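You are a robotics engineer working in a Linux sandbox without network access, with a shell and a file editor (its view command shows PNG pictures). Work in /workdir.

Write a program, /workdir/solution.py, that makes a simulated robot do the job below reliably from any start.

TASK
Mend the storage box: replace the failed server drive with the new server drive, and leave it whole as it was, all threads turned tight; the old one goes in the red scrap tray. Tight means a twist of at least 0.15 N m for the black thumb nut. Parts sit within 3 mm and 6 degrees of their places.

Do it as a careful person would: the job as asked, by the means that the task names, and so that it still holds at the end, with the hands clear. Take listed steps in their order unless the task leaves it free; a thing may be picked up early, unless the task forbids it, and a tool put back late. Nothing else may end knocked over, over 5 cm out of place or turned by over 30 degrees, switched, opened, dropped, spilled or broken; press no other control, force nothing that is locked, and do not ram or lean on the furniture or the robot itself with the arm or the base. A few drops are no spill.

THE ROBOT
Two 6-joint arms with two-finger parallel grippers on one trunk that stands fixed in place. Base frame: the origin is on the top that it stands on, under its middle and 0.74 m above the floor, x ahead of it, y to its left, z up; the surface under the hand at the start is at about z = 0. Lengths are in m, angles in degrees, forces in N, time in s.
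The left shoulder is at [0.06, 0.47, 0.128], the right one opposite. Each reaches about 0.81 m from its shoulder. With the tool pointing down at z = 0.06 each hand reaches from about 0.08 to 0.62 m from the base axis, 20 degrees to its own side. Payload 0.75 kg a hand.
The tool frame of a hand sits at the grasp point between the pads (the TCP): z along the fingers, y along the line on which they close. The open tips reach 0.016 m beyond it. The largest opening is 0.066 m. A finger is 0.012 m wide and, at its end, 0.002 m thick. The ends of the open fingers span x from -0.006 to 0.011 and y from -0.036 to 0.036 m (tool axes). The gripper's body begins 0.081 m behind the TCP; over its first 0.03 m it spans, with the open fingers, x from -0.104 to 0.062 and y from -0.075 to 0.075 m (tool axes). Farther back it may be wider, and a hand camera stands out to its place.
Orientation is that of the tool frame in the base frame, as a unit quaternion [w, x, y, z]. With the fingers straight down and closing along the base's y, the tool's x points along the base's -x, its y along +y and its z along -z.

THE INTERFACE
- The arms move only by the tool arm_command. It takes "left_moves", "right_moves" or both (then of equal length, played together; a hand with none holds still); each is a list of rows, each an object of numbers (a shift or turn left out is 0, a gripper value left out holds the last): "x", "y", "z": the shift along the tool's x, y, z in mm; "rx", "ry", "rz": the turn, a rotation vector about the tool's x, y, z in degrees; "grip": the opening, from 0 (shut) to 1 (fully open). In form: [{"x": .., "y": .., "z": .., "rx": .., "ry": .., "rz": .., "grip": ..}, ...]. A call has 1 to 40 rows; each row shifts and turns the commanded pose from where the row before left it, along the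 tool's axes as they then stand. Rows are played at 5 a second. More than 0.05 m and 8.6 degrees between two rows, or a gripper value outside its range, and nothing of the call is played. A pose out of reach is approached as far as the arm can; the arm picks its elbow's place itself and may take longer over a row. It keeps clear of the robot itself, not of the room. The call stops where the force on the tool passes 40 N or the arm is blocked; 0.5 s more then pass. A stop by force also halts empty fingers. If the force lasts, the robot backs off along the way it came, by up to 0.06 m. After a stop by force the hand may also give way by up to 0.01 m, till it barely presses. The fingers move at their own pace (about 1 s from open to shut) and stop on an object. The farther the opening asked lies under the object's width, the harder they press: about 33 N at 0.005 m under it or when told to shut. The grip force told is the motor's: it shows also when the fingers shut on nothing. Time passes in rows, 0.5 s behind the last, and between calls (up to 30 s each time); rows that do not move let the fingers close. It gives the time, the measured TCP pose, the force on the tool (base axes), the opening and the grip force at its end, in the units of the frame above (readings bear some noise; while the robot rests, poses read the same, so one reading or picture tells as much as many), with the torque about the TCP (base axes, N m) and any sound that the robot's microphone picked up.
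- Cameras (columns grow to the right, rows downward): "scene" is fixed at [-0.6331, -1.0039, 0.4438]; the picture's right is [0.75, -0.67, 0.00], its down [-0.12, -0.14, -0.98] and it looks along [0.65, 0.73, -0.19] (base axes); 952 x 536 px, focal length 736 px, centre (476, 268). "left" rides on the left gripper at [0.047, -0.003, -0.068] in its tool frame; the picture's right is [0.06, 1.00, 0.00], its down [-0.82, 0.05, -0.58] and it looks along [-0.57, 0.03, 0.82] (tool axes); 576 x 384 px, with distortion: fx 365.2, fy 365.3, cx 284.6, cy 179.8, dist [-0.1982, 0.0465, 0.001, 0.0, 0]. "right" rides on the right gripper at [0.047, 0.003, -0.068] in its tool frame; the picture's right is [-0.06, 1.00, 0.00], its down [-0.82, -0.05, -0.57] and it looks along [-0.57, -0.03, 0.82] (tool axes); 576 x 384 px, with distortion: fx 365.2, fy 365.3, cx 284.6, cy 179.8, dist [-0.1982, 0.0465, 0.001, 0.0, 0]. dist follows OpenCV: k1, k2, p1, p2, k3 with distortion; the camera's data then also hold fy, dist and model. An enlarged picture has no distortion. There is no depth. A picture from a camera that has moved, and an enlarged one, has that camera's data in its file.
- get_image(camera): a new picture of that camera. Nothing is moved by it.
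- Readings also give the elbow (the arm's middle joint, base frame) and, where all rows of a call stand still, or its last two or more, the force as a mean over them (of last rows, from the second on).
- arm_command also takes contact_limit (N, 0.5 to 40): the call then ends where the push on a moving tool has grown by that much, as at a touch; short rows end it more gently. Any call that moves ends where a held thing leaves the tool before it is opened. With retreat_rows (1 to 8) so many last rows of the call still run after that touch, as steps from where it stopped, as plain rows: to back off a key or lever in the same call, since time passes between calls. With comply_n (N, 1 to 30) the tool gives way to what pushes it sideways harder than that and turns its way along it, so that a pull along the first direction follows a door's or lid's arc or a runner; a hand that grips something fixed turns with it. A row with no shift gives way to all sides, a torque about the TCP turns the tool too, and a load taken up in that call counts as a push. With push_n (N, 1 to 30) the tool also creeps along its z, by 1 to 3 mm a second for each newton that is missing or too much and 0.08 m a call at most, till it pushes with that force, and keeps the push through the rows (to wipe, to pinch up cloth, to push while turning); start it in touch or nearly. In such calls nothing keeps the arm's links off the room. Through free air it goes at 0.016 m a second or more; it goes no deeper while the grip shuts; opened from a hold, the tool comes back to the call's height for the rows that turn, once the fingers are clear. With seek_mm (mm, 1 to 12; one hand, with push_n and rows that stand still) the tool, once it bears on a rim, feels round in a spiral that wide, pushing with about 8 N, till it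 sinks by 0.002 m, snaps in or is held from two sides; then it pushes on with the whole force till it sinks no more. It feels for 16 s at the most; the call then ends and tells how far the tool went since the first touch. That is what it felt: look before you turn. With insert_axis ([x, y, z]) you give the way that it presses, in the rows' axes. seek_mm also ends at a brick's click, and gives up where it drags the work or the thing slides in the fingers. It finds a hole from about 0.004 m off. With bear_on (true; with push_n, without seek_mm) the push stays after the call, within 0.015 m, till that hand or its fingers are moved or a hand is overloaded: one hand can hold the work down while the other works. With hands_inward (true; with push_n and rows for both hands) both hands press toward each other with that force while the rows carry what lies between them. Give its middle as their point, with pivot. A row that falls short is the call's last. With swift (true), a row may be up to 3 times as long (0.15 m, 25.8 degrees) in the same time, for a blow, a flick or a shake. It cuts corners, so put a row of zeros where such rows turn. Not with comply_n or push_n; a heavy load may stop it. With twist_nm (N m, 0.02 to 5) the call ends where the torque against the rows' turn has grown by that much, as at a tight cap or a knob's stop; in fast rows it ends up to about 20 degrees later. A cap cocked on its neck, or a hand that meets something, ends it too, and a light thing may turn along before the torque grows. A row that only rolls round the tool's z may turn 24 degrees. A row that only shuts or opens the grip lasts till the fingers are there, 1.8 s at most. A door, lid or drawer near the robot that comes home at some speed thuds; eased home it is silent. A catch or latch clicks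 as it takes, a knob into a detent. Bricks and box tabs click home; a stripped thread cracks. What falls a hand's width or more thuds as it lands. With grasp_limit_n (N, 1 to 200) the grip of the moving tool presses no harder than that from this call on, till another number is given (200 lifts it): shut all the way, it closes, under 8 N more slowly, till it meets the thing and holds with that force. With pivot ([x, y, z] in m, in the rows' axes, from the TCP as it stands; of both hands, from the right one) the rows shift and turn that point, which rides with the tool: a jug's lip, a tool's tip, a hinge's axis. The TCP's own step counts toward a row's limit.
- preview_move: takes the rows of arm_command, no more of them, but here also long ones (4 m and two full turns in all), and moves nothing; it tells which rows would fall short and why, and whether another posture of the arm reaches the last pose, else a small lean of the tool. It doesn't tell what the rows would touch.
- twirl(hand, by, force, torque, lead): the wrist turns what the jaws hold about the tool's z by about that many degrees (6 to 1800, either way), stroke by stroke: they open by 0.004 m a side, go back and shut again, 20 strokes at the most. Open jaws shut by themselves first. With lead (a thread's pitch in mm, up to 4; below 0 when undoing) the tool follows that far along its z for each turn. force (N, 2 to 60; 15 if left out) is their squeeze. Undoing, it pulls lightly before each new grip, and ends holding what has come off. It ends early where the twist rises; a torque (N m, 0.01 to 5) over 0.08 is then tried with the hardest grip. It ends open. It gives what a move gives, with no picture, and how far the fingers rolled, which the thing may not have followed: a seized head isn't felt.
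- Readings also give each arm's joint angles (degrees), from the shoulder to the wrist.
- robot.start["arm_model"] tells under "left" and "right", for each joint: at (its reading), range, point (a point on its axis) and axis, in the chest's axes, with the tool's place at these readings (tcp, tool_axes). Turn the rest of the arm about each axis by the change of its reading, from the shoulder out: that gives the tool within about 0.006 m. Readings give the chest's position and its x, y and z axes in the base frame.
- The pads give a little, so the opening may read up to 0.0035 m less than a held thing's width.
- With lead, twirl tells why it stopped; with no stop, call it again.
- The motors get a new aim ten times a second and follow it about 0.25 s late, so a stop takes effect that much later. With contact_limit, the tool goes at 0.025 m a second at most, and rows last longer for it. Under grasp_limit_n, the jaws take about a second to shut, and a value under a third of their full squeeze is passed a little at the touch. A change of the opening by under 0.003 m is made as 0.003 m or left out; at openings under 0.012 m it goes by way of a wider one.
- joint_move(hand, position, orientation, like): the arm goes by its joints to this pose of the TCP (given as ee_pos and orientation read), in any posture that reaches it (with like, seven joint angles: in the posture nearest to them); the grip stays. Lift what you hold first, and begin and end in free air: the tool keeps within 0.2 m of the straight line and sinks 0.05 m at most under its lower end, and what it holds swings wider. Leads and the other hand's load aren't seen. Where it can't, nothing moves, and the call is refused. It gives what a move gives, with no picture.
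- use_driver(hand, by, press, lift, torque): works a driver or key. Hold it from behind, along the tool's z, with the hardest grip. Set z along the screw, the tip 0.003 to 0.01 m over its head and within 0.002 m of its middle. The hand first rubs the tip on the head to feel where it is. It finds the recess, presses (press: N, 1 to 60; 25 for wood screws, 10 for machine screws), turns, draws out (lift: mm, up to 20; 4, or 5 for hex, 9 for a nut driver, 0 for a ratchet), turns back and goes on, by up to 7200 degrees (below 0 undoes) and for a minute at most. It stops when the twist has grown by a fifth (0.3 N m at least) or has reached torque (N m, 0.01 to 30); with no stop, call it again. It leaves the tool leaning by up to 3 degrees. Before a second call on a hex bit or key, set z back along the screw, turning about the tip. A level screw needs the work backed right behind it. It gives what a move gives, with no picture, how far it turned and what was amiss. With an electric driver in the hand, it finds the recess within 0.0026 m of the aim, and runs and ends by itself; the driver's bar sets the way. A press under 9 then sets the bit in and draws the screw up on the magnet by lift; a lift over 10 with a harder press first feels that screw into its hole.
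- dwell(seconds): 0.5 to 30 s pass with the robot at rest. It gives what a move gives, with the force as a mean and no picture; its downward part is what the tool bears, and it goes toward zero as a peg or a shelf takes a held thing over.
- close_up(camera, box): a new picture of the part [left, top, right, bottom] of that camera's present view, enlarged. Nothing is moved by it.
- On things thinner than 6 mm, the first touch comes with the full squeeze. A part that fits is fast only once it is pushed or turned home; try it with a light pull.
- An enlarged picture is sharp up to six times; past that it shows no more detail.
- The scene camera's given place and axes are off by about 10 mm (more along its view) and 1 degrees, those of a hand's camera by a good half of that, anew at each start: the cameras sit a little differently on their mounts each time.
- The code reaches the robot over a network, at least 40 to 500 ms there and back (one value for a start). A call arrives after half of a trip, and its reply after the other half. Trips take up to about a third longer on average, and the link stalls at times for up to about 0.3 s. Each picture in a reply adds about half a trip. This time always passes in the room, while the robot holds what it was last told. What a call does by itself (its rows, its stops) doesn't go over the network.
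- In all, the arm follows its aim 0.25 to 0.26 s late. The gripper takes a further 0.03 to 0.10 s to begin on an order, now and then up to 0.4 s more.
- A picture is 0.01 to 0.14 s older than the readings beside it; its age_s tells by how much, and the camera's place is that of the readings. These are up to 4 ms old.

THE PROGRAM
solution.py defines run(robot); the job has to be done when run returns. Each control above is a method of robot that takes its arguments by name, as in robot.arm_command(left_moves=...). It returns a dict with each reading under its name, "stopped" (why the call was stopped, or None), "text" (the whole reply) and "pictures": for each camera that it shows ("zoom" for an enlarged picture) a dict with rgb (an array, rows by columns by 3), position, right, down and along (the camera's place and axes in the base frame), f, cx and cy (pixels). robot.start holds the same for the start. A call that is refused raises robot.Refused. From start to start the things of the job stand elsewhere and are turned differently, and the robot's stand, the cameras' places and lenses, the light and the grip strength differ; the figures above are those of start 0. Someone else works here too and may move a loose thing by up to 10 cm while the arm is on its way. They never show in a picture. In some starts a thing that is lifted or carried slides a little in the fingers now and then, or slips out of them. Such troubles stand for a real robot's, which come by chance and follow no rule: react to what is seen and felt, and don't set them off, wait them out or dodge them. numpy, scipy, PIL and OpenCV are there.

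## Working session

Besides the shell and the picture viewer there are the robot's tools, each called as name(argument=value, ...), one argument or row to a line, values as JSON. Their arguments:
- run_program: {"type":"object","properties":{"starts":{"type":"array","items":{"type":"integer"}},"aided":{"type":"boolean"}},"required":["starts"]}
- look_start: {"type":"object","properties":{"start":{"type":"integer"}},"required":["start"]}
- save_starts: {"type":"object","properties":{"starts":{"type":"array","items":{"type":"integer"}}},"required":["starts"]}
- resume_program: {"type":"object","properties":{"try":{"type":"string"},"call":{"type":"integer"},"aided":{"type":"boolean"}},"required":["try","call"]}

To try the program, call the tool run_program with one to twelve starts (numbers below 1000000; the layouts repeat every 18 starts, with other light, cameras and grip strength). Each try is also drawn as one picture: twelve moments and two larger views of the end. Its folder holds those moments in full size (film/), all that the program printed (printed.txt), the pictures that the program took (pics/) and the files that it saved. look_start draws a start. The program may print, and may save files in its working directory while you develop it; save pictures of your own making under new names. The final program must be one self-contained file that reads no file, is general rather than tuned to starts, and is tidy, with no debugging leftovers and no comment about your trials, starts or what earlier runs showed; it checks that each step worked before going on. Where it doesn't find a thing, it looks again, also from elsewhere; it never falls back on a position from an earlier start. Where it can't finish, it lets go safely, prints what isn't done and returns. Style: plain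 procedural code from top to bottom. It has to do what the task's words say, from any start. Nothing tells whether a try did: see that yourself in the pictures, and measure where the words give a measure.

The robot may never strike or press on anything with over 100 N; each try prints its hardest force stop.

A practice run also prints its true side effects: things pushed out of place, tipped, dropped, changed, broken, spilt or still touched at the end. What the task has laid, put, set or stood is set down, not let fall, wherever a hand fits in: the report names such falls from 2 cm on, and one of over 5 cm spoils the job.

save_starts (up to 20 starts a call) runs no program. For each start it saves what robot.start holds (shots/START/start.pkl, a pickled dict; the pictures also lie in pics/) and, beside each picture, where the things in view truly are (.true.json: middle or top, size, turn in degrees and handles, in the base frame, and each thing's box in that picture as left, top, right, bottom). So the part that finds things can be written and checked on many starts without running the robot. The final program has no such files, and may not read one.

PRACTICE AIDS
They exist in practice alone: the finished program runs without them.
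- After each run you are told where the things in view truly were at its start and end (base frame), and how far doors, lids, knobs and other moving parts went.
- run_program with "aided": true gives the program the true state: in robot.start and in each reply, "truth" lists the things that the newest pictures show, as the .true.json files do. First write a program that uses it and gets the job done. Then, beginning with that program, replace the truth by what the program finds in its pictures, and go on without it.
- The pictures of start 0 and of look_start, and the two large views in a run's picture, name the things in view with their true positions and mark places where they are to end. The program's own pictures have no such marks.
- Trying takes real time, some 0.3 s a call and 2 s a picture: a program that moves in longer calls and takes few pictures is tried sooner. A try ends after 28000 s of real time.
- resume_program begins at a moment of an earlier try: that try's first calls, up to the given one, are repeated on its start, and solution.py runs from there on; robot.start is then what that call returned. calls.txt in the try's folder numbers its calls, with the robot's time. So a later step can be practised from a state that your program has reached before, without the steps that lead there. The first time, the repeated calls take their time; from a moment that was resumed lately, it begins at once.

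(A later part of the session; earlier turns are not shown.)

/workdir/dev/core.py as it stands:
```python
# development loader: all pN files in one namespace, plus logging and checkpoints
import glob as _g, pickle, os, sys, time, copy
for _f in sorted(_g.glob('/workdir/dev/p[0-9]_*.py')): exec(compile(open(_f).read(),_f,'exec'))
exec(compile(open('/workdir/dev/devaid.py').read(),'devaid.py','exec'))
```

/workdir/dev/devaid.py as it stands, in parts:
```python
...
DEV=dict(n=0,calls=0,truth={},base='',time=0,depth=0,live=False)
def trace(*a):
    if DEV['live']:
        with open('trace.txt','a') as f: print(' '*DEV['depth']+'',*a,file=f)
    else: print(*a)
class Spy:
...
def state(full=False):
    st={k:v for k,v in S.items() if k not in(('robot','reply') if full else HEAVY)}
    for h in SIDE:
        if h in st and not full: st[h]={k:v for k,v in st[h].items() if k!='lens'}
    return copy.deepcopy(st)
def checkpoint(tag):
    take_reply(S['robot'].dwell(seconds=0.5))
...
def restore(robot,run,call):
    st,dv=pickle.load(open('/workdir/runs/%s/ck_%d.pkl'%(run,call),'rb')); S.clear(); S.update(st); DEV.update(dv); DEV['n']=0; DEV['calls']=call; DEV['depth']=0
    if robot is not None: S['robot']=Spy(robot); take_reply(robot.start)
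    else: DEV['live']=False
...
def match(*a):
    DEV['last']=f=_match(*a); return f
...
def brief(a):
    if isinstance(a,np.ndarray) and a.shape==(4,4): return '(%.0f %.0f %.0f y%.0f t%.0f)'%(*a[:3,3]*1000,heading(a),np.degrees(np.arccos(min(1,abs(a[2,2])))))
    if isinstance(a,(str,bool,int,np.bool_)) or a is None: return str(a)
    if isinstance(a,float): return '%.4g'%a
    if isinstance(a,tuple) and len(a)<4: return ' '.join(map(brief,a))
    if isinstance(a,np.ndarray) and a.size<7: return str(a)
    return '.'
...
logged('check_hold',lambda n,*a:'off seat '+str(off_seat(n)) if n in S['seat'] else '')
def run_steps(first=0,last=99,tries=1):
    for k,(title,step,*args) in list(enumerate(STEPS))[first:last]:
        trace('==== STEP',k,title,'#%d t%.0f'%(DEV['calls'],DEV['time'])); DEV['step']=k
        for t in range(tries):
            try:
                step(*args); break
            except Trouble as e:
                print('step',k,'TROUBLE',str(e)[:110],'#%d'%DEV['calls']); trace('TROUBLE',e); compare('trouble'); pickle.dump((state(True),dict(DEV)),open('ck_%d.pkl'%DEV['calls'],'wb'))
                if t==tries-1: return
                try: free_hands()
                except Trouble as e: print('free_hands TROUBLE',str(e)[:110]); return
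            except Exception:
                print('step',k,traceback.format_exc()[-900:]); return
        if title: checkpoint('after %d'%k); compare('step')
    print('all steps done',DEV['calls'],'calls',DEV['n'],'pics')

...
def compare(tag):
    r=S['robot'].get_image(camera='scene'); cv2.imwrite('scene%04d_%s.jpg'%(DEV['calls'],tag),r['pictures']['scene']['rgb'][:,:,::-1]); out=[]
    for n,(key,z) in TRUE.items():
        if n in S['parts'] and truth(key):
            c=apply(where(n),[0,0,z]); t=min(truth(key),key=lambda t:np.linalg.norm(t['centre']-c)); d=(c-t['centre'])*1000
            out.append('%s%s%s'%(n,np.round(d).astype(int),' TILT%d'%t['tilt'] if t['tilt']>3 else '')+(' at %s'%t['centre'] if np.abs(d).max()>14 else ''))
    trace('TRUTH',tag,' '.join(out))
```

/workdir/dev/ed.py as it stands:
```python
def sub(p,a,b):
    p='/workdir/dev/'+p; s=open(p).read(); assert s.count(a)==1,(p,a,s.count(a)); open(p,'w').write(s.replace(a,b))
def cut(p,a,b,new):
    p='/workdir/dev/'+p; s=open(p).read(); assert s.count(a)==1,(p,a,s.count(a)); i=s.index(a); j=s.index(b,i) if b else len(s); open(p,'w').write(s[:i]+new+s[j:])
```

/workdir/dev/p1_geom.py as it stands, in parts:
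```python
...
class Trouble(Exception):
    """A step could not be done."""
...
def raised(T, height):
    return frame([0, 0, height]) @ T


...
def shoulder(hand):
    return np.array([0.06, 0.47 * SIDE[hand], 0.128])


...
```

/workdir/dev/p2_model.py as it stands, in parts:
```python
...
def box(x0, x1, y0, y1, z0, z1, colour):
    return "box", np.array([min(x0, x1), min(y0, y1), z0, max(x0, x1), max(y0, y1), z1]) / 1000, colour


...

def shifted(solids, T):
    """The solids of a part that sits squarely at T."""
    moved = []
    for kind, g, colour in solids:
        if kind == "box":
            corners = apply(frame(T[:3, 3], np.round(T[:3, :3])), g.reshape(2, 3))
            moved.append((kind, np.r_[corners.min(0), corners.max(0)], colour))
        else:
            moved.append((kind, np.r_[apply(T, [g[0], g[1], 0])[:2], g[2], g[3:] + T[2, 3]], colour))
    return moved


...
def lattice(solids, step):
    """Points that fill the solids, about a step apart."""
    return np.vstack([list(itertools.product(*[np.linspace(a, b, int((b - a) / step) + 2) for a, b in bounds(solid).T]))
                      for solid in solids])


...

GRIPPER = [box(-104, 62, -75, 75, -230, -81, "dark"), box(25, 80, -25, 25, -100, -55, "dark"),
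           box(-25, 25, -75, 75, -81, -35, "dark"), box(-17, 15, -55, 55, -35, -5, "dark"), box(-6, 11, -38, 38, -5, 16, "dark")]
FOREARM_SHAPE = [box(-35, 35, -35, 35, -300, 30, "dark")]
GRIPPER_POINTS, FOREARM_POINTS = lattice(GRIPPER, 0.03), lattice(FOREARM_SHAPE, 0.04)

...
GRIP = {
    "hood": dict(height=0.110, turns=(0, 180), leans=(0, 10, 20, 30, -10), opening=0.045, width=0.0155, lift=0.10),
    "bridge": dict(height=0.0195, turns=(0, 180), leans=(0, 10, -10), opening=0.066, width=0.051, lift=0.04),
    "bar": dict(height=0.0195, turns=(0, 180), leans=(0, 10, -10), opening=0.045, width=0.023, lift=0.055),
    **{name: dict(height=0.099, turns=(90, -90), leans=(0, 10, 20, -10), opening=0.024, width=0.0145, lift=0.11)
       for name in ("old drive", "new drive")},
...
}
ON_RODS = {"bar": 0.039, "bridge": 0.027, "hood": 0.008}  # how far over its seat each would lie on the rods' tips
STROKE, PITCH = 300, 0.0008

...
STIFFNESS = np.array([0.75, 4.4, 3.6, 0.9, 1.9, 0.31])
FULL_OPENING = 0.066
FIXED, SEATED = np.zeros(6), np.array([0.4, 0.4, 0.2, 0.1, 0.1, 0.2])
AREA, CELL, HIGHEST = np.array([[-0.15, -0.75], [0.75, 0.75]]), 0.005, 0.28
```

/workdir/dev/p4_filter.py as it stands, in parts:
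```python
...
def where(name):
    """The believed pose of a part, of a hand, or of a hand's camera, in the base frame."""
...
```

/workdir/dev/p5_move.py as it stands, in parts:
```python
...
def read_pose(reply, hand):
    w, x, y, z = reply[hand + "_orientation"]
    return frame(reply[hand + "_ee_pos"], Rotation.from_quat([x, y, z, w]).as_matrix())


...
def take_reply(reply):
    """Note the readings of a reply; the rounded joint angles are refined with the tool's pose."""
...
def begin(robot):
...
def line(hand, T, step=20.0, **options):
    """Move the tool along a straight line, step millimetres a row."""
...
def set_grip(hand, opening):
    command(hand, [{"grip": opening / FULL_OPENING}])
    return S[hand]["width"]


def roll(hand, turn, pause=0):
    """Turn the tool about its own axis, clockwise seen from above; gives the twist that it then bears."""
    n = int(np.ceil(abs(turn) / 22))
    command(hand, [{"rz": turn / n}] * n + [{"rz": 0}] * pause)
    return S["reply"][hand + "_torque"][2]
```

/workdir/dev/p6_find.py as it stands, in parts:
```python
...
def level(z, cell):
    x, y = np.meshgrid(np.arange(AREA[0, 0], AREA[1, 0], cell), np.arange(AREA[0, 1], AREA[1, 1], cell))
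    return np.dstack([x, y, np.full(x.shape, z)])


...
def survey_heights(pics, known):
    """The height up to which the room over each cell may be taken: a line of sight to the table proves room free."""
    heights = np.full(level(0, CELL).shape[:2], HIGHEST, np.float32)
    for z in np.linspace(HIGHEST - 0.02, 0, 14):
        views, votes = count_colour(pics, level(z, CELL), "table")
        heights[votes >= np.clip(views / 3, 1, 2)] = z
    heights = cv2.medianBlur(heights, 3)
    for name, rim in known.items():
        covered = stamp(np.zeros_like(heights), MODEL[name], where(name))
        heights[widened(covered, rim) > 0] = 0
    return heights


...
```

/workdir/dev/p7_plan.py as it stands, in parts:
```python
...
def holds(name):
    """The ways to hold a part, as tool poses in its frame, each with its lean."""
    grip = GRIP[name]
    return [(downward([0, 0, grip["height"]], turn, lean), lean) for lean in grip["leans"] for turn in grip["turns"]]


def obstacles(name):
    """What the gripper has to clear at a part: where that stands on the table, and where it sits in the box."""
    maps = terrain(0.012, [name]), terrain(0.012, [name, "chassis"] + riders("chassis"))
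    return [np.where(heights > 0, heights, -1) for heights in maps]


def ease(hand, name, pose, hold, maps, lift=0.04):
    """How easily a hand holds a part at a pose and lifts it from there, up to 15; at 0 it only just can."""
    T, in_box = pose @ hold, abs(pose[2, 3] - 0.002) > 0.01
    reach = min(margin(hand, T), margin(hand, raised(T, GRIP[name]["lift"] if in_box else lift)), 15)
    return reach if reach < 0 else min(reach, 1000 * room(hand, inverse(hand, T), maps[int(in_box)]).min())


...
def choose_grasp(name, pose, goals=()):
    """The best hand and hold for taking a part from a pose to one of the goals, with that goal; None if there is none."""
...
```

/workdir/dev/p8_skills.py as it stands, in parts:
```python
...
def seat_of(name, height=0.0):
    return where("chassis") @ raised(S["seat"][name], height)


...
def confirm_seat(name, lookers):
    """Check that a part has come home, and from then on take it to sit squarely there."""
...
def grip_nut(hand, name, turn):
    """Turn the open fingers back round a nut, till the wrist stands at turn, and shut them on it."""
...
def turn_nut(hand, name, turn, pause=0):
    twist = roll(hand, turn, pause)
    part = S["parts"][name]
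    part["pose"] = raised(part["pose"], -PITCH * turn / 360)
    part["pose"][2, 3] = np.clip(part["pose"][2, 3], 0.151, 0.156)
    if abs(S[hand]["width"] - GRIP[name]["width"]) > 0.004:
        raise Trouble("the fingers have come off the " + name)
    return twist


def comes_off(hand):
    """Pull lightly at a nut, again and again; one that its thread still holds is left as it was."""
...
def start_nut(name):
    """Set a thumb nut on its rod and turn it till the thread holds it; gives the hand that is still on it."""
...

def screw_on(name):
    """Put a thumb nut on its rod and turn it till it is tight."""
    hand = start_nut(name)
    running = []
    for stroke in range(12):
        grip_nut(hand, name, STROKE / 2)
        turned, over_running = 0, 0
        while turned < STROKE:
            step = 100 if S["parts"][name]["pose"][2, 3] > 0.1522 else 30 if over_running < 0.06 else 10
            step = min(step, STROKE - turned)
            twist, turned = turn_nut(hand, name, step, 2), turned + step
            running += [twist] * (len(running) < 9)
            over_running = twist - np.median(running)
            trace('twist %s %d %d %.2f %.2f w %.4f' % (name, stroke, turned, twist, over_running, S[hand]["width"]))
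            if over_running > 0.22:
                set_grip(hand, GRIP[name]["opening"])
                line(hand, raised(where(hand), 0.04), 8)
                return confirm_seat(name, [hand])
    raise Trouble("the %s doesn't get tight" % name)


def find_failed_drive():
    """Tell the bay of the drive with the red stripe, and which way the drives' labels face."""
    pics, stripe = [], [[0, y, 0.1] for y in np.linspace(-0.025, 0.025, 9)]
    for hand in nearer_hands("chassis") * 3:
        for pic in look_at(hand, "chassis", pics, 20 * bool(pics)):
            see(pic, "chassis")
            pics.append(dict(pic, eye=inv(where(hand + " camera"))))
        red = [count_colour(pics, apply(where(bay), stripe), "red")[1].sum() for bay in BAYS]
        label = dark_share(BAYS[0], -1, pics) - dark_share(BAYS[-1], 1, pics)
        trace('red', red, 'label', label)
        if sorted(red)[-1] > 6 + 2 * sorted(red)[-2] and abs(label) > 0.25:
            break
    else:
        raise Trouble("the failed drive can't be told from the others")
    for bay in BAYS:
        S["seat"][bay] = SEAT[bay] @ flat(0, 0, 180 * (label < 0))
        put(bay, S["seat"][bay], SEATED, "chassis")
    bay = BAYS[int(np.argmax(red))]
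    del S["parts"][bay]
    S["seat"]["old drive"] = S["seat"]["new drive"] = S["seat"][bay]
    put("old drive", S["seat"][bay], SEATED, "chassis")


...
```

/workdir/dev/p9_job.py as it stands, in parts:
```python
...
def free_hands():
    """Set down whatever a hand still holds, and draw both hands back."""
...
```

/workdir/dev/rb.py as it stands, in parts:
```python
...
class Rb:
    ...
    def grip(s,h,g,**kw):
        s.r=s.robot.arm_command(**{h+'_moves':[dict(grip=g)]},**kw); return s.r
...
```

```bash
cd /workdir
ls runs/033_start0 | sed 's/[0-9]\+/N/' | sort | uniq -c; du -sh runs/033_start0; du -sm runs/033_start0/* | sort -n | tail -5; ls -la runs/033_start0 | awk '{print $5,$9}' | grep -E "ck_|pic00[1-2]|pic1[0-9]0|fit001|scene" | head -30; ls runs/033_start0 | grep pic | tail -2
```

```text
      1 calls.txt
      7 ck_N.pkl
      1 film.png
    139 fitN.jpg
    144 picN.pkl
      1 printed.txt
     16 sceneN_step.jpg
      1 solution.py
      1 trace.txt
118M	runs/033_start0
8	runs/033_start0/ck_245.pkl
8	runs/033_start0/ck_273.pkl
8	runs/033_start0/ck_300.pkl
8	runs/033_start0/ck_328.pkl
8	runs/033_start0/ck_78.pkl
7113750 ck_13.pkl
7377171 ck_158.pkl
7377127 ck_245.pkl
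7378507 ck_273.pkl
7444875 ck_300.pkl
7442409 ck_328.pkl
7380241 ck_78.pkl
46475 fit001.jpg
285423 pic001.pkl
283974 pic002.pkl
508477 pic100.pkl
435484 pic110.pkl
416600 pic120.pkl
496269 pic130.pkl
453192 pic140.pkl
143774 scene0014_step.jpg
140736 scene0079_step.jpg
142087 scene0159_step.jpg
139357 scene0246_step.jpg
142371 scene0274_step.jpg
142189 scene0301_step.jpg
140888 scene0329_step.jpg
143370 scene0342_step.jpg
143905 scene0372_step.jpg
138918 scene0406_step.jpg
136227 scene0446_step.jpg
136572 scene0487_step.jpg
135796 scene0529_step.jpg
140542 scene0632_step.jpg
138404 scene0748_step.jpg
pic143.pkl
pic144.pkl
```

```bash
cd /workdir/dev; python3 - <<'E'
from ed import *
cut('p2_model.py','GRIPPER = [box(-104','FOREARM_SHAPE =','')
sub('p2_model.py','def shifted(solids, T):','''def gripper(opening):
    y = 500 * opening
    fingers = [box(-x, x, -y - wide, y + wide, z0, z1, "dark") for x, wide, z0, z1 in ((20, 33, -81, -20), (14, 21, -20, 0), (11, 9, 0, 16))]
    return [box(-104, 62, -75, 75, -230, -81, "dark"), box(25, 80, -25, 25, -100, -55, "dark")] + fingers


def shifted(solids, T):''')
sub('p2_model.py','''FOREARM_SHAPE = [box(-35, 35, -35, 35, -300, 30, "dark")]
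''','''FULL_OPENING = 0.066
GRIPPER, FOREARM_SHAPE = gripper(FULL_OPENING), [box(-35, 35, -35, 35, -300, 30, "dark")]
''')
sub('p2_model.py','''0.31])
FULL_OPENING = 0.066
''','''0.31])
''')
sub('p2_model.py','ON_RODS = {','''OPEN_POINTS = {name: lattice(gripper(grip["opening"]), 0.025) for name, grip in GRIP.items()}
ON_RODS = {''')
sub('p7_plan.py','maps[int(in_box)]).min())','maps[int(in_box)], OPEN_POINTS[name]).min())')
sub('p6_find.py','''    for name, rim in known.items():''','''    for hand in SIDE:  # an arm hides the table round its own foot
        out = np.linalg.norm(level(0, CELL)[..., :2] - shoulder(hand)[:2], axis=2)
        heights = np.minimum(heights, np.select([out < 0.07, out < 0.16], [0.17, 0.02], HIGHEST)).astype(np.float32)
    for name, rim in known.items():''')
sub('p5_move.py','''    return S["reply"][hand + "_torque"][2]
''','''    return twist(hand)
''')
sub('p5_move.py','''def roll(hand, turn, pause=0):''','''def twist(hand, readings=0):
    """The torque against a clockwise turn of the tool, from the last reply or as the mean of some new readings."""
    replies = [take_reply(S["robot"].dwell(seconds=0.5)) for _ in range(readings)] or [S["reply"]]
    return np.mean([-read_pose(reply, hand)[:3, 2] @ reply[hand + "_torque"] for reply in replies])


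def roll(hand, turn, pause=0):''')
sub('p2_model.py','STROKE, PITCH = 300, 0.0008','STROKE, PITCH, TIGHT = 300, 0.0008, 0.21  # the twist aimed at has a margin over the 0.15 N m asked for')
sub('p8_skills.py','''    twist = roll(hand, turn, pause)
''','''    torque = roll(hand, turn, pause)
''')
sub('p8_skills.py','''    return twist


def comes_off''','''    return torque


def comes_off''')
cut('p8_skills.py','def screw_on(name):','def find_failed_drive','''def screw_on(name):
    """Put a thumb nut on its rod and turn it till the twist has risen enough over that of the free thread."""
    hand = start_nut(name)
    running = []
    for stroke in range(16):
        grip_nut(hand, name, STROKE / 2)
        turned = rise = peak = 0
        while turned < STROKE and (peak < 0.13 or rise > peak - 0.06):  # a drop tells that the fingers slide
            step = 100 if S["parts"][name]["pose"][2, 3] > 0.1522 else 30 if peak < 0.06 else 10
            step = min(step, STROKE - turned)
            torque, turned = turn_nut(hand, name, step, 2), turned + step
            running += [torque] * (len(running) < 12)
            rise = torque - np.median(running)
            if rise > 0.1:
                rise = twist(hand, 3) - np.median(running)
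            peak = max(peak, rise)
            trace('twist %s %d %d %.2f %.2f w %.4f' % (name, stroke, turned, torque, rise, S[hand]["width"]))
            if rise > TIGHT:
                set_grip(hand, GRIP[name]["opening"])
                line(hand, raised(where(hand), 0.04), 8)
                return confirm_seat(name, [hand])
    raise Trouble("the %s doesn't get tight" % name)


''')
sub('devaid.py',"""        if h in st and not full: st[h]={k:v for k,v in st[h].items() if k!='lens'}
""","""        if h in st and not full: st[h]={k:v for k,v in st[h].items() if k!='lens'}
        elif h in st and 'lens' in st[h]: st[h]=dict(st[h],lens={k:v for k,v in st[h]['lens'].items() if k not in('channels','colours','fits')})
""")
E
cat > t_all.py <<'E'
import sys; sys.path.insert(0,'/workdir/dev')
from core import *
run,call=sys.argv[1].split(':'); restore(None,run,int(call))
for hand in SIDE:
    out = np.linalg.norm(level(0, CELL)[..., :2] - shoulder(hand)[:2], axis=2)
    S['heights'] = np.minimum(S['heights'], np.select([out < 0.07, out < 0.16], [0.17, 0.02], HIGHEST)).astype(np.float32)
for name in sys.argv[2:]:
    print(name,brief(choose_grasp(name,where(name),[seat_of(name)] if name in S['seat'] else [])))
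    maps=obstacles(name)
    print([ (h,[int(ease(h,name,where(name),hold,maps)) for hold,l in holds(name)]) for h in SIDE])
E
python3 t_all.py 033_start3:80 'left nut' 'right nut' hood 'new drive'; python3 t_all.py 033_start7:334 'new drive'
```

```text
left nut left (0 0 20 y180 t0) (105 292 151 y-82 t0)
[('left', [15, 15, 15, 15, 15, 15, -1, 13, 15, 15, 15, 15]), ('right', [-14, -14, -14, -14, -14, -14, -14, -14, -14, -14, -14, -14])]
right nut left (0 0 20 y180 t0) (131 113 152 y-82 t0)
[('left', [15, 15, 15, 15, 15, 15, -5, 15, 15, 15, 15, -27]), ('right', [-14, -14, -14, -14, -14, -14, -14, -14, -14, -14, -14, -14])]
hood left (0 0 110 y180 t0) (118 202 69 y-82 t0)
[('left', [15, -4, 15, -4, 15, -4, 15, -5, 12, -3]), ('right', [-14, -14, -14, -14, -14, -14, -21, -14, -14, -14])]
new drive right (0 0 99 y90 t0) (267 -42 4 y-89 t0)
[('left', [-75, 8, 15, -8, 15, -15, -8, 15]), ('right', [-75, 15, 15, 5, 15, -55, -115, 15])]
new drive right (0 0 99 y-90 t0) (256 -144 4 y-91 t0)
[('left', [-15, -15, -15, -15, -15, -15, -15, -15]), ('right', [15, 15, 15, 15, 15, 15, 15, 15])]
```

```bash
cd /workdir; python3 -c "
import cv2,numpy as np
for c in ('scene','left','right'):
    im=cv2.imread('shots/2/pics/000_%s.png'%c); print(c,im.mean((0,1)),im.max(),np.percentile(im,[50,99,99.9]))
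"; cd dev; cat >> p9_job.py <<'E'


def attempt(step, *args):
    """Do a step, starting it over with free hands after a trouble; tells whether it got done."""
    for again in range(4):
        try:
            if again:
                free_hands()
            step(*args)
            return True
        except (Trouble, S["robot"].Refused) as trouble:
            print("Trouble:", trouble)
    return False


def run(robot):
    begin(robot)
    for k, (title, step, *args) in enumerate(STEPS):
        if not attempt(step, *args):
            attempt(free_hands)
            print("Not done:", ", ".join(title for title, *_ in STEPS[k:] if title))
            return
    print("The box is mended.")
E
python3 - <<'E'
from ed import *
cut('devaid.py','def run_steps(','TRUE={','''def save_ck(): pickle.dump((state(True),dict(DEV)),open('ck_%d.pkl'%DEV['calls'],'wb'))
def wrap_step(k,title,step):
    def g(*args):
        trace('==== STEP',k,title,'#%d t%.0f'%(DEV['calls'],DEV['time'])); DEV['step']=k
        try: step(*args)
        except (Trouble,S['robot'].Refused) as e:
            print('step',k,'#%d'%DEV['calls'],end=' '); trace('TROUBLE',e); compare('trouble'); save_ck(); raise
        if title: compare('step'); save_ck(); trace('CHECKPOINT call',DEV['calls'])
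    return g
STEPS=[(t,wrap_step(k,t,f),*a) for k,(t,f,*a) in enumerate(STEPS)]
job=run
def run_steps(first=0,last=99):
    for title,step,*args in STEPS[first:last]:
        if not attempt(step,*args): return print('gave up',title)

''')
E
cat > build.py <<'E'
import glob,re,sys
s=''.join(open(f).read() for f in sorted(glob.glob('/workdir/dev/p[0-9]_*.py')))
s=''.join(l for l in s.splitlines(True) if not re.match(r'\s*trace\(',l))
s=re.sub(r'\n{4,}','\n\n\n',s)
open(sys.argv[1] if len(sys.argv)>1 else '/workdir/solution.py','w').write(s); print(len(s.splitlines()),'lines')
E
cat > stub.py <<'E'
import sys; sys.path.insert(0,'/workdir/dev')
from core import *
def run(robot):
    job(Spy(robot))
E
cp stub.py ../solution.py; python3 build.py /tmp/s.py; python3 -m pyflakes /tmp/s.py 2>&1 | head
```

```text
scene [21.46639047 21.29093699 20.94800028] 29 [21. 25. 26.]
left [20.71608706 20.6554588  20.31590893] 25 [21. 23. 23.]
right [23.50281214 23.07053856 22.66992188] 180 [23. 26. 27.]
1615 lines
python3.13: No module named pyflakes
```

run_program(
  starts=[3,7,6,8,9,10],
  aided=true,
)

```text
start 3: the program ran to its end; ended at 1730 s after 950 calls; force stops 0; side effects: none; picture: runs/036_start3/film.png
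truly, at the start (base frame, m): storage box chassis middle [0.113, 0.199, 0.079], turned -82.0 degrees; storage box hood middle [0.113, 0.199, 0.125], turned -82.0 degrees; new server drive middle [0.258, -0.045, 0.054], turned -90.0 degrees; black thumb nut middle [0.1, 0.288, 0.158], turned -82.0 degrees; black thumb nut middle [0.125, 0.11, 0.158], turned -82.0 degrees; scrap tray top [0.33, 0.337, 0.004], turned -89.0 degrees; red scrap tray middle [0.33, 0.337, 0.018], turned -89.0 degrees; leaflet middle [0.461, -0.166, 0.133], turned -75.0 degrees
truly, at the end (base frame, m): storage box chassis middle [0.114, 0.201, 0.079], turned -84.0 degrees; storage box hood middle [0.114, 0.202, 0.124], turned -84.0 degrees; black thumb nut middle [0.105, 0.291, 0.158], turned 177.0 degrees; black thumb nut middle [0.123, 0.112, 0.158], turned 104.0 degrees; failed server drive middle [0.331, 0.337, 0.054], turned -89.0 degrees; scrap tray top [0.33, 0.337, 0.004], turned -89.0 degrees; red scrap tray middle [0.33, 0.337, 0.018], turned -89.0 degrees; leaflet middle [0.461, -0.166, 0.133], turned -75.0 degrees
step 14 #520 Trouble: the left nut isn't where it was
The box is mended.

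start 7: the program ran to its end; ended at 1558 s after 880 calls; force stops 0; side effects: none; picture: runs/036_start7/film.png
truly, at the start (base frame, m): storage box chassis middle [0.182, 0.002, 0.079], turned -46.0 degrees; storage box hood middle [0.182, 0.002, 0.125], turned -46.0 degrees; new server drive middle [0.258, -0.145, 0.054], turned -90.0 degrees; black thumb nut middle [0.119, 0.067, 0.158], turned -46.0 degrees; black thumb nut middle [0.244, -0.062, 0.158], turned -46.0 degrees; scrap tray top [0.334, 0.23, 0.004], turned -98.0 degrees; red scrap tray middle [0.334, 0.23, 0.018], turned -98.0 degrees; leaflet middle [0.519, -0.181, 0.133], turned -71.0 degrees
truly, at the end (base frame, m): storage box chassis middle [0.182, 0.009, 0.079], turned -47.0 degrees; storage box hood middle [0.182, 0.008, 0.125], turned -48.0 degrees; black thumb nut middle [0.12, 0.075, 0.158], turned -45.0 degrees; black thumb nut middle [0.243, -0.057, 0.158], turned -163.0 degrees; failed server drive middle [0.331, 0.229, 0.054], turned -97.0 degrees; scrap tray top [0.334, 0.23, 0.004], turned -98.0 degrees; red scrap tray middle [0.334, 0.23, 0.018], turned -98.0 degrees; leaflet middle [0.519, -0.181, 0.133], turned -71.0 degrees
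The box is mended.

start 6: the program ran to its end; ended at 1689 s after 776 calls; force stops 0; side effects: none; picture: runs/036_start6/film.png
truly, at the start (base frame, m): storage box chassis middle [0.146, -0.011, 0.079], turned -74.0 degrees; storage box hood middle [0.146, -0.011, 0.125], turned -74.0 degrees; new server drive middle [0.108, -0.245, 0.054], turned -90.0 degrees; black thumb nut middle [0.121, 0.075, 0.158], turned -74.0 degrees; black thumb nut middle [0.171, -0.098, 0.158], turned -74.0 degrees; red scrap tray middle [0.143, 0.245, 0.018], turned -90.0 degrees; leaflet middle [0.396, -0.327, 0.133], turned -98.0 degrees
truly, at the end (base frame, m): storage box chassis middle [0.146, -0.011, 0.079], turned -74.0 degrees; storage box hood middle [0.146, -0.01, 0.125], turned -73.0 degrees; black thumb nut middle [0.308, -0.029, 0.008], turned -39.0 degrees; failed server drive middle [0.144, 0.244, 0.054], turned -90.0 degrees; leaflet middle [0.396, -0.327, 0.133], turned -98.0 degrees; red scrap tray middle [0.143, 0.245, 0.018], turned -90.0 degrees
step 13 #548 Trouble: the hood isn't in its place
step 13 #624 Trouble: the hood doesn't go onto the rods
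step 13 #709 Trouble: the hood doesn't go onto the rods
step 13 #769 Trouble: the hood isn't in its place
Not done: putting on the hood, tightening the left nut, tightening the right nut, drawing back the hands

start 8: the program ran to its end; ended at 1494 s after 703 calls; force stops 0; side effects: none; picture: runs/036_start8/film.png
truly, at the start (base frame, m): storage box chassis middle [0.248, -0.067, 0.079], turned -63.0 degrees; storage box hood middle [0.248, -0.067, 0.125], turned -63.0 degrees; new server drive middle [0.258, -0.245, 0.054], turned -90.0 degrees; black thumb nut middle [0.207, 0.013, 0.158], turned -63.0 degrees; black thumb nut middle [0.289, -0.147, 0.158], turned -63.0 degrees; scrap tray top [0.293, 0.245, 0.004], turned -90.0 degrees; red scrap tray middle [0.293, 0.245, 0.018], turned -90.0 degrees; leaflet middle [0.612, -0.269, 0.133], turned -81.0 degrees
truly, at the end (base frame, m): storage box chassis middle [0.248, -0.068, 0.079], turned -63.0 degrees; orange clamp bar middle [0.248, -0.068, 0.123], turned -63.0 degrees; fan bridge middle [0.247, -0.067, 0.139], turned -63.0 degrees; storage box hood middle [0.298, -0.407, 0.051], turned -45.0 degrees; server drive middle [0.224, -0.019, 0.066], turned -63.0 degrees; server drive middle [0.24, -0.051, 0.066], turned -63.0 degrees; new server drive middle [0.256, -0.084, 0.066], turned -63.0 degrees; server drive middle [0.272, -0.116, 0.066], turned -63.0 degrees; black thumb nut middle [0.355, 0.109, 0.008], turned -146.0 degrees; black thumb nut middle [0.393, -0.291, 0.008], turned -79.0 degrees; failed server drive middle [0.293, 0.244, 0.054], turned -90.0 degrees; scrap tray top [0.293, 0.245, 0.004], turned -90.0 degrees; red scrap tray middle [0.293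, 0.245, 0.018], turned -90.0 degrees
step 13 #523 Trouble: the hood has slipped out of the fingers
step 13 #584 Trouble: the hood can't be found
step 13 #642 Trouble: the hood can't be found
step 13 #700 Trouble: the hood can't be found
Not done: putting on the hood, tightening the left nut, tightening the right nut, drawing back the hands

start 9: the program ran to its end; ended at 1652 s after 813 calls; force stops 0; side effects: none; picture: runs/036_start9/film.png
truly, at the start (base frame, m): storage box chassis middle [0.216, -0.059, 0.079], turned -107.0 degrees; storage box hood middle [0.216, -0.059, 0.125], turned -107.0 degrees; new server drive middle [0.158, -0.295, 0.054], turned -90.0 degrees; black thumb nut middle [0.243, 0.027, 0.158], turned -107.0 degrees; black thumb nut middle [0.19, -0.145, 0.158], turned -107.0 degrees; scrap tray top [0.193, 0.195, 0.004], turned -90.0 degrees; leaflet middle [0.606, -0.254, 0.133], turned -89.0 degrees; red scrap tray middle [0.193, 0.195, 0.018], turned -90.0 degrees
truly, at the end (base frame, m): storage box chassis middle [0.227, -0.019, 0.079], turned -107.0 degrees; storage box hood middle [0.227, -0.019, 0.125], turned -107.0 degrees; black thumb nut middle [0.254, 0.067, 0.158], turned 150.0 degrees; black thumb nut middle [0.354, -0.128, 0.008], turned -97.0 degrees; failed server drive middle [0.187, 0.193, 0.054], turned -90.0 degrees; scrap tray top [0.194, 0.195, 0.004], turned -90.0 degrees; red scrap tray middle [0.194, 0.195, 0.018], turned -90.0 degrees
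step 10 #418 Trouble: row 1 steps farther than a row can; nothing moved
step 14 #720 Trouble: the fingers have come off the left nut
step 14 #743 Trouble: the left nut has slipped out of the fingers
step 14 #806 Trouble: the left nut can't be found
Trouble: 1.0015151515151515 is not a number from 0 to 1
Trouble: 1.0015151515151515 is not a number from 0 to 1
Trouble: 1.0015151515151515 is not a number from 0 to 1
Trouble: 1.0015151515151515 is not a number from 0 to 1
Trouble: 1.0015151515151515 is not a number from 0 to 1
Not done: tightening the left nut, tightening the right nut, drawing back the hands

start 10: the program ran to its end; ended at 1956 s after 860 calls; force stops 0; side effects: none; picture: runs/036_start10/film.png
truly, at the start (base frame, m): storage box chassis middle [0.186, -0.027, 0.079], turned -88.0 degrees; storage box hood middle [0.186, -0.027, 0.125], turned -88.0 degrees; new server drive middle [0.108, -0.295, 0.054], turned -90.0 degrees; black thumb nut middle [0.182, 0.063, 0.158], turned -88.0 degrees; black thumb nut middle [0.19, -0.117, 0.158], turned -88.0 degrees; scrap tray top [0.143, 0.195, 0.004], turned -90.0 degrees; red scrap tray middle [0.143, 0.195, 0.018], turned -90.0 degrees; leaflet middle [0.316, -0.486, 0.133], turned -84.0 degrees
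truly, at the end (base frame, m): storage box chassis middle [0.188, 0.015, 0.079], turned -89.0 degrees; storage box hood middle [0.187, 0.014, 0.125], turned -89.0 degrees; black thumb nut middle [0.186, 0.105, 0.158], turned -78.0 degrees; failed server drive middle [0.143, 0.193, 0.054], turned -89.0 degrees; scrap tray top [0.143, 0.195, 0.004], turned -90.0 degrees; leaflet middle [0.316, -0.486, 0.133], turned -84.0 degrees; red scrap tray middle [0.143, 0.195, 0.018], turned -90.0 degrees
step 14 #708 Trouble: the fingers have come off the left nut
step 14 #729 Trouble: the left nut has slipped out of the fingers
step 14 #794 Trouble: the left nut can't be found
step 14 #857 Trouble: the left nut can't be found
Not done: tightening the left nut, tightening the right nut, drawing back the hands
```

```bash
cd /workdir; cd runs; sed -n '/STEP 14/,/TROUBLE/p' 036_start9/trace.txt | cut -c1-170 | grep -v "^ *pic" | head -120
```

```text
 ==== STEP 14 tightening the left nut #587 t1234
 > start_nut left nut #587
  > fetch left nut . #587
   = choose_grasp left nut (351 129 0 y-0 t0) -> left (0 0 20 y180 t0) (241 27 151 y-107 t0)  #587
   > locate left nut left #587
     [588 arm_command] head pan, tilt: [-5.9, 54.9]
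    = travel right (260 -460 320 y-177 t0) -> None [-2.2 -2.  -4.1] F[-1.4  0.9 -1.6] w65.5 #588
      [589 arm_command] head pan, tilt: [-5.9, 54.9]
     = line left (179 124 186 y100 t54) -> None [-1.9  0.7 -0.4] F[ 1.1 -0.4 -0.7] w65.9 #589
     [590 arm_command] head pan, tilt: [-5.9, 54.9]
      [591 arm_command] head pan, tilt: [-5.9, 54.9]
     = line left (350 146 173 y80 t15) -> None [1.6 0.2 0.3] F[ 0.3 -1.   0.1] w65.9 #591
    = travel left (350 146 173 y80 t15) -> None [1.6 0.2 0.3] F[ 0.3 -1.   0.1] w65.9 #591
   = choose_grasp left nut (350 129 0 y-0 t0) -> left (0 0 20 y180 t0) (241 27 152 y-107 t0)  #592
   > pick left left nut (0 0 20 y180 t0) #592
    > reach_for left left nut (0 0 20 y180 t0) #592
      [593 arm_command] head pan, tilt: [-5.9, 54.9]
       [594 arm_command] head pan, tilt: [-5.9, 54.9]
      = line left (350 129 70 y180 t0) -> None [-0.3  0.4  3.8] F[-2.7  2.6 -1. ] w40.0 #594
     = travel left (350 129 70 y180 t0) -> None [-0.3  0.4  3.8] F[-2.7  2.6 -1. ] w40.0 #594
      [596 arm_command] head pan, tilt: [-5.9, 54.9]
     = line left (351 130 42 y180 t0) -> None [ 1.1 -0.8  0.6] F[-1.5  1.6 -0.8] w40.0 #596
      [597 arm_command] head pan, tilt: [-5.9, 54.9]
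      [598 arm_command] head pan, tilt: [-5.9, 54.9]
     = settle left . -> 0.9193 [ 0.9 -0.5  0.6  0.1  0.1  0. ] #598
      [600 arm_command] head pan, tilt: [-5.9, 54.9]
     = line left (351 130 20 y180 t0) -> None [0.6 1.3 0. ] F[-3.6  2.9 -1.3] w40.0 #600
      [601 arm_command] head pan, tilt: [-5.9, 54.9]
     = settle left . -> 0.9016 [ 0.9 -0.4  0.5 -0.4 -0.2  0.4] #601
     [603 arm_command] head pan, tilt: [-5.9, 54.9]
    = close_on left left nut -> None F[-2.1  0.9  0.3] w22.9 #603
     [604 arm_command] head pan, tilt: [-5.9, 54.9]
    = line left (351 130 36 y-180 t0) -> None [ 1.3 -1.8 -0.8] F[ 2.5 -3.4 -0.9] w22.9 #604
     [605 arm_command] head pan, tilt: [-5.9, 54.9]
    = line left (351 130 61 y-180 t0) -> None [-0.7  0.6  0.7] F[-1.5  0.2 -1. ] w22.9 #605
    = check_hold left nut . -> None off seat [-131.2   73.6 -110.3    0.    -0.3  106.9] #606
    [607 arm_command] head pan, tilt: [-5.9, 54.9]
   = line left (350 130 188 y-180 t0) -> None [-0.8  0.6  0.7] F[-2.2  1.1 -1.9] w22.9 #607
   [608 arm_command] head pan, tilt: [-5.9, 54.9]
  = travel left (241 26 198 y-98 t0) -> None [ 4.   0.9 -0.7] F[ 1.  -4.1  1.5] w22.9 #608
  = check_hold left nut . -> None off seat [  -1.7    4.2   25.2   -0.7    0.1 -171.4] #609
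   [610 arm_command] head pan, tilt: [-5.9, 54.9]
  = line left (241 27 182 y-98 t0) -> None [ 0.5 -0.1 -2.8] F[ 2.7 -6.6  2.7] w22.9 #610
   [611 arm_command] head pan, tilt: [-5.9, 54.9]
   [612 arm_command] head pan, tilt: [-5.9, 54.9]
  = settle left . -> 0.6107 [ 0.1 -0.3 -0.9  0.1 -0.1  0.2] #612
   [613 arm_command] head pan, tilt: [-5.9, 54.9]
  = line left (241 27 178 y-98 t0) -> None [-0.9  0.2 -2.1] F[ 1.  -0.5 -5.8] w22.9 #613
  [614 arm_command] head pan, tilt: [-5.9, 54.9]
  nut down [  -0.2   -1.3    3.9   -1.2   -0.9 -171.1] [-1.1, 3.8, -2.0]
  [615 arm_command] head pan, tilt: [-5.9, 54.9]
   [616 arm_command] head pan, tilt: [-5.9, 54.9]
   pull 2 [-2.6  1.1  0.2] [-3.3, 7.3, -10.2]
   [617 arm_command] head pan, tilt: [-5.9, 54.9]
   pull 2 [-2.5  1.   0.2] [1.1, -3.5, -1.3]
   [618 arm_command] head pan, tilt: [-5.9, 54.9]
   pull 3 [-2.5  1.   0.3] [1.1, -0.4, -5.6]
   [619 arm_command] head pan, tilt: [-5.9, 54.9]
   pull 3 [-2.4  1.   0.3] [-0.8, 1.9, -7.3]
   [620 arm_command] head pan, tilt: [-5.9, 54.9]
   pull 3 [-2.3  1.   0.3] [1.7, -0.3, -4.2]
   [621 arm_command] head pan, tilt: [-5.9, 54.9]
  = comes_off left -> False F[-1.3  3.5 -6.9] w22.9 #621
 [622 arm_command] head pan, tilt: [-5.9, 54.9]
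 [623 arm_command] head pan, tilt: [-5.9, 54.9]
  [624 arm_command] head pan, tilt: [-5.9, 54.9]
  [625 arm_command] head pan, tilt: [-5.9, 54.9]
  [626 arm_command] head pan, tilt: [-5.9, 54.9]
 = settle left . -> 0.568 [-0.3 -0.3 -0.6 -0.2 -0.3  0.4] #626
  [627 arm_command] head pan, tilt: [-5.9, 54.9]
 = close_on left left nut -> None F[0.  0.  0.1] w21.2 #627
 [628 arm_command] head pan, tilt: [-5.9, 54.9]
 twist left nut 0 100 0.08 0.00 w 0.0212
 [629 arm_command] head pan, tilt: [-5.9, 54.9]
 twist left nut 0 200 0.09 0.00 w 0.0212
 [630 arm_command] head pan, tilt: [-5.9, 54.9]
 twist left nut 0 300 0.10 0.01 w 0.0212
 [631 arm_command] head pan, tilt: [-5.9, 54.9]
 [632 arm_command] head pan, tilt: [-5.9, 54.9]
 = settle left . -> 0.7764 [-0.4  0.6  0.4 -0.1 -0.2 -1.4] #632
  [633 arm_command] head pan, tilt: [-5.9, 54.9]
 = close_on left left nut -> None F[-1.1  4.   0.4] w22.9 #633
 [634 arm_command] head pan, tilt: [-5.9, 54.9]
 twist left nut 1 100 0.13 0.03 w 0.0229
 [635 arm_command] head pan, tilt: [-5.9, 54.9]
 twist left nut 1 200 0.09 -0.00 w 0.0229
 [636 arm_command] head pan, tilt: [-5.9, 54.9]
 twist left nut 1 300 0.12 0.02 w 0.0229
 [637 arm_command] head pan, tilt: [-5.9, 54.9]
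 [638 arm_command] head pan, tilt: [-5.9, 54.9]
  [639 arm_command] head pan, tilt: [-5.9, 54.9]
  [640 arm_command] head pan, tilt: [-5.9, 54.9]
  [641 arm_command] head pan, tilt: [-5.9, 54.9]
  [642 arm_command] head pan, tilt: [-5.9, 54.9]
 = settle left . -> 0.8385 [-0.2  0.4 -0.3 -0.1 -0.5  1.7] #642
  [643 arm_command] head pan, tilt: [-5.9, 54.9]
 = close_on left left nut -> None F[-1.4  3.3 -0.6] w22.0 #643
 [644 arm_command] head pan, tilt: [-5.9, 54.9]
 twist left nut 2 100 0.06 -0.03 w 0.0214
 [645 arm_command] head pan, tilt: [-5.9, 54.9]
 twist left nut 2 200 0.03 -0.06 w 0.0214
 [646 arm_command] head pan, tilt: [-5.9, 54.9]
 twist left nut 2 300 0.10 0.01 w 0.0214
 [647 arm_command] head pan, tilt: [-5.9, 54.9]
 [648 arm_command] head pan, tilt: [-5.9, 54.9]
 = settle left . -> 0.9529 [ 0.1 -0.1  0.5 -0.1 -0.6 -1.4] #648
  [649 arm_command] head pan, tilt: [-5.9, 54.9]
 = close_on left left nut -> None F[ 2.  -3.4  2.6] w22.1 #649
 [650 arm_command] head pan, tilt: [-5.9, 54.9]
 twist left nut 3 100 0.11 0.01 w 0.0221
 [651 arm_command] head pan, tilt: [-5.9, 54.9]
 twist left nut 3 200 0.12 0.02 w 0.0221
 [652 arm_command] head pan, tilt: [-5.9, 54.9]
 twist left nut 3 300 0.11 0.01 w 0.0221
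 [653 arm_command] head pan, tilt: [-5.9, 54.9]
 [654 arm_command] head pan, tilt: [-5.9, 54.9]
 = settle left . -> 0.9136 [ 0.2 -0.4  0.9 -0.2 -0.5 -1.3] #654
  [655 arm_command] head pan, tilt: [-5.9, 54.9]
 = close_on left left nut -> None F[ 0.  -2.3  3.7] w22.7 #655
 [656 arm_command] head pan, tilt: [-5.9, 54.9]
```

```bash
cd /workdir/runs; for r in 3 7 10; do echo == $r; grep -E "twist|> pick .* nut|TROUBLE" 036_start$r/trace.txt | awk '/twist/{printf "%s:%s:%s/%s ", $4,$5,$6,$7; next} {print ""; print $0}'; echo; done | cut -c1-1500
```

```text
== 3

   > pick left left nut (0 0 20 y180 t0) #514

 TROUBLE the left nut isn't where it was

   > pick left left nut (0 0 20 y-90 t0) #529
0:100:0.09/0.00 0:200:0.10/0.00 0:300:0.05/-0.04 1:100:0.06/-0.01 1:200:0.03/-0.03 1:300:0.05/-0.01 2:100:0.08/0.01 2:200:0.08/0.01 2:300:0.07/0.00 3:100:0.08/0.00 3:200:0.08/0.00 3:300:0.07/-0.00 4:100:0.06/-0.02 4:200:0.10/0.03 4:300:0.07/-0.01 5:30:0.04/-0.03 5:60:0.08/0.01 5:90:0.09/0.02 5:120:0.08/0.01 5:150:0.11/0.04 5:180:0.04/-0.04 5:210:0.08/0.01 5:240:0.06/-0.02 5:270:0.08/0.00 5:300:0.11/0.04 6:30:0.05/-0.02 6:60:0.04/-0.04 6:90:0.09/0.01 6:120:0.11/0.04 6:150:0.10/0.03 6:180:0.14/0.06 6:190:0.08/0.00 6:200:0.16/0.09 6:210:0.18/0.05 6:220:0.17/0.10 6:230:0.18/0.06 6:240:0.21/0.04 6:250:0.21/0.08 6:260:0.24/0.07 6:270:0.33/0.12 6:280:0.37/0.11 6:290:0.43/0.12 6:300:0.39/0.12 7:30:0.32/0.12 7:40:0.39/0.12 7:50:0.34/0.09 7:60:0.32/0.12 7:70:0.48/0.12 7:80:0.52/0.16 7:90:0.19/-0.02 8:30:0.34/0.08 8:40:0.52/0.15 8:50:0.60/0.20 8:60:0.25/0.06 9:30:0.34/0.13 9:40:0.29/0.14 9:50:0.13/0.05 10:30:0.32/0.10 10:40:0.36/0.13 10:50:0.37/0.14 10:60:0.18/0.03 11:30:0.55/0.17 11:40:0.34/0.12 11:50:0.26/-0.08 12:30:0.17/0.09 12:40:0.30/0.11 12:50:0.30/0.14 12:60:0.58/0.22 
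   > pick left right nut (0 0 20 y180 t0) #780
0:100:0.05/0.00 0:200:0.08/0.01 0:300:0.07/0.00 1:100:0.03/-0.04 1:200:0.04/-0.01 1:300:0.06/0.00 2:100:0.07/0.01 2:200:0.08/0.01 2:300:0.09/0.02 3:100:0.07/-0.00 3:200:0.09/0.01 3:300:0.07/-0.00 4:100:0.08/0.01 4:200:0.06/-0.02 4:300:0.11/0.03 5:30:0.09/0.02 5:60:0.06/-0.01 5:90:0.06/-0.01 5:120:0.07/-0.00 5:150:0.09/0.02 5:180:0.09/0.02 5:210:0.09/0.02 5:240:0.15/0.08 5:250:0.17/0.10 5:260:0.17/0.10 5:270:0.23/0.05 5:280:0.23/0.05 5:290:0.27/0.09 5:300:0.31/0.11 6:30:0.16/0.09 6:40:0.17/0.09 6:50:0.30/0.12 6:60:0.32/0.09 6:70:0.51/0.16 6:80:0.39/0.18 6:90:0.54/0.18 6:100:0.48/0.18 6:110:0.53/0.19 6:120:0.52/0.18 6:130:0.42/0.17 6:140:0.37/0.14 6:150:0.32/0.12 7:30:0.34/0.12 7:40:0.55/0.22 
== 7

   > pick left left nut (0 0 20 y180 t0) #518
0:100:0.08/0.00 0:200:0.11/0.01 0:300:0.13/0.02 1:100:0.06/-0.03 1:200:0.11/0.00 1:300:0.06/-0.03 2:100:0.08/0.00 2:200:0.13/0.03 2:300:0.11/0.00 3:100:0.12/0.01 3:200:0.07/-0.04 3:300:0.08/-0.01 4:100:0.09/-0.01 4:200:0.07/-0.02 4:300:0.05/-0.04 5:30:0.08/-0.01 5:60:0.07/-0.02 5:90:0.10/0.01 5:120:0.07/-0.02 5:150:0.11/0.01 5:180:0.09/-0.01 5:210:0.09/-0.00 5:240:0.09/-0.01 5:270:0.07/-0.02 5:300:0.09/-0.01 6:30:0.10/0.00 6:60:0.13/0.04 6:90:0.11/0.02 6:120:0.09/-0.01 6:150:0.14/0.04 6:180:0.15/0.06 6:210:0.14/0.04 6:240:0.26/0.05 6:270:0.27/0.09 6:280:0.31/0.11 6:290:0.40/0.15 6:300:0.50/0.14 7:30:0.41/0.11 7:40:0.38/0.11 7:50:0.51/0.13 7:60:0.46/0.15 7:70:0.33/0.19 7:80:0.34/0.08 8:30:0.34/0.11 8:40:0.56/0.18 8:50:0.30/0.05 9:30:0.43/0.14 9:40:0.15/0.05 10:30:0.37/0.15 10:40:0.54/0.17 10:50:-0.09/-0.19 11:30:0.40/0.16 11:40:0.57/0.22 
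   > pick right right nut (0 0 20 y180 t0) #714
0:100:0.13/0.00 0:200:0.14/0.00 0:300:0.09/-0.04 1:100:0.10/-0.01 1:200:0.09/-0.01 1:300:0.09/-0.01 2:100:0.11/0.00 2:200:0.10/-0.00 2:300:0.10/0.00 3:100:0.12/0.02 3:200:0.11/0.00 3:300:0.07/-0.03 4:100:0.12/0.01 4:200:0.11/0.01 4:300:0.10/0.00 5:30:0.11/0.00 5:60:0.09/-0.01 5:90:0.10/-0.00 5:120:0.14/0.04 5:150:0.08/-0.02 5:180:0.18/0.08 5:190:0.16/0.06 5:200:0.19/0.08 5:210:0.20/0.09 5:220:0.21/0.03 5:230:0.22/0.02 5:240:0.21/0.09 5:250:0.25/0.06 5:260:0.29/0.05 5:270:0.29/0.06 5:280:0.40/0.08 5:290:0.40/0.12 5:300:0.39/0.11 6:30:0.45/0.12 6:40:0.36/0.11 6:50:0.49/0.12 6:60:0.46/0.14 6:70:0.45/0.16 6:80:0.48/0.17 6:90:0.40/0.16 6:100:0.50/0.19 6:110:0.77/0.54 
== 10

   > pick left left nut (0 0 20 y180 t0) #531
0:100:0.08/0.00 0:200:0.08/0.00 0:300:0.05/-0.03 1:100:0.04/-0.03 1:200:0.08/0.00 1:300:0.10/0.03 2:100:-0.01/-0.09 2:200:0.07/-0.00 2:300:0.09/0.02 3:100:0.06/-0.01 3:200:0.09/0.01 3:300:0.07/-0.00 4:100:0.06/-0.01 4:200:0.09/0.02 4:300:0.08/0.01 5:30:0.11/0.04 5:60:0.11/0.04 5:90:0.12/0.05 5:120:0.11/0.04 5:150:0.09/0.01 5:180:0.06/-0.01 5:210:0.07/-0.00 5:240:0.07/-0.01 5:270:0.07/0.00 5:300:0.06/-0.02 6:30:0.06/-0.02 6:60:0.10/0.03 6:90:0.11/0.04 6:120:0.11/0.03 6:150:0.09/0.02 6:180:0.14/0.07 6:190:0.11/0.04 6:200:0.24/0.06 6:210:0.18/0.06 6:220:0.20/0.06 6:230:0.20/0.08 6:240:0.15/0.08 6:250:0.17/-0.04 6:260:0.22/0.06 6:270:0.28/0.08 6:280:0.32/0.11 6:290:0.36/0.10 6:300:0.45/0.12 7:30:0.35/0.11 7:40:0.24/0.11 7:50:0.40/0.13 7:60:0.32/0.09 7:70:0.22/0.10 7:80:0.55/0.16 7:90:0.27/0.02 8:30:0.27/-0.02 
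 TROUBLE the fingers have come off the left nut

   > pick left left nut (0 0 20 y180 t0) #715

 TROUBLE the left nut has slipped out of the fingers

 TROUBLE the left nut can't be found

 TROUBLE the left nut can't be found
```

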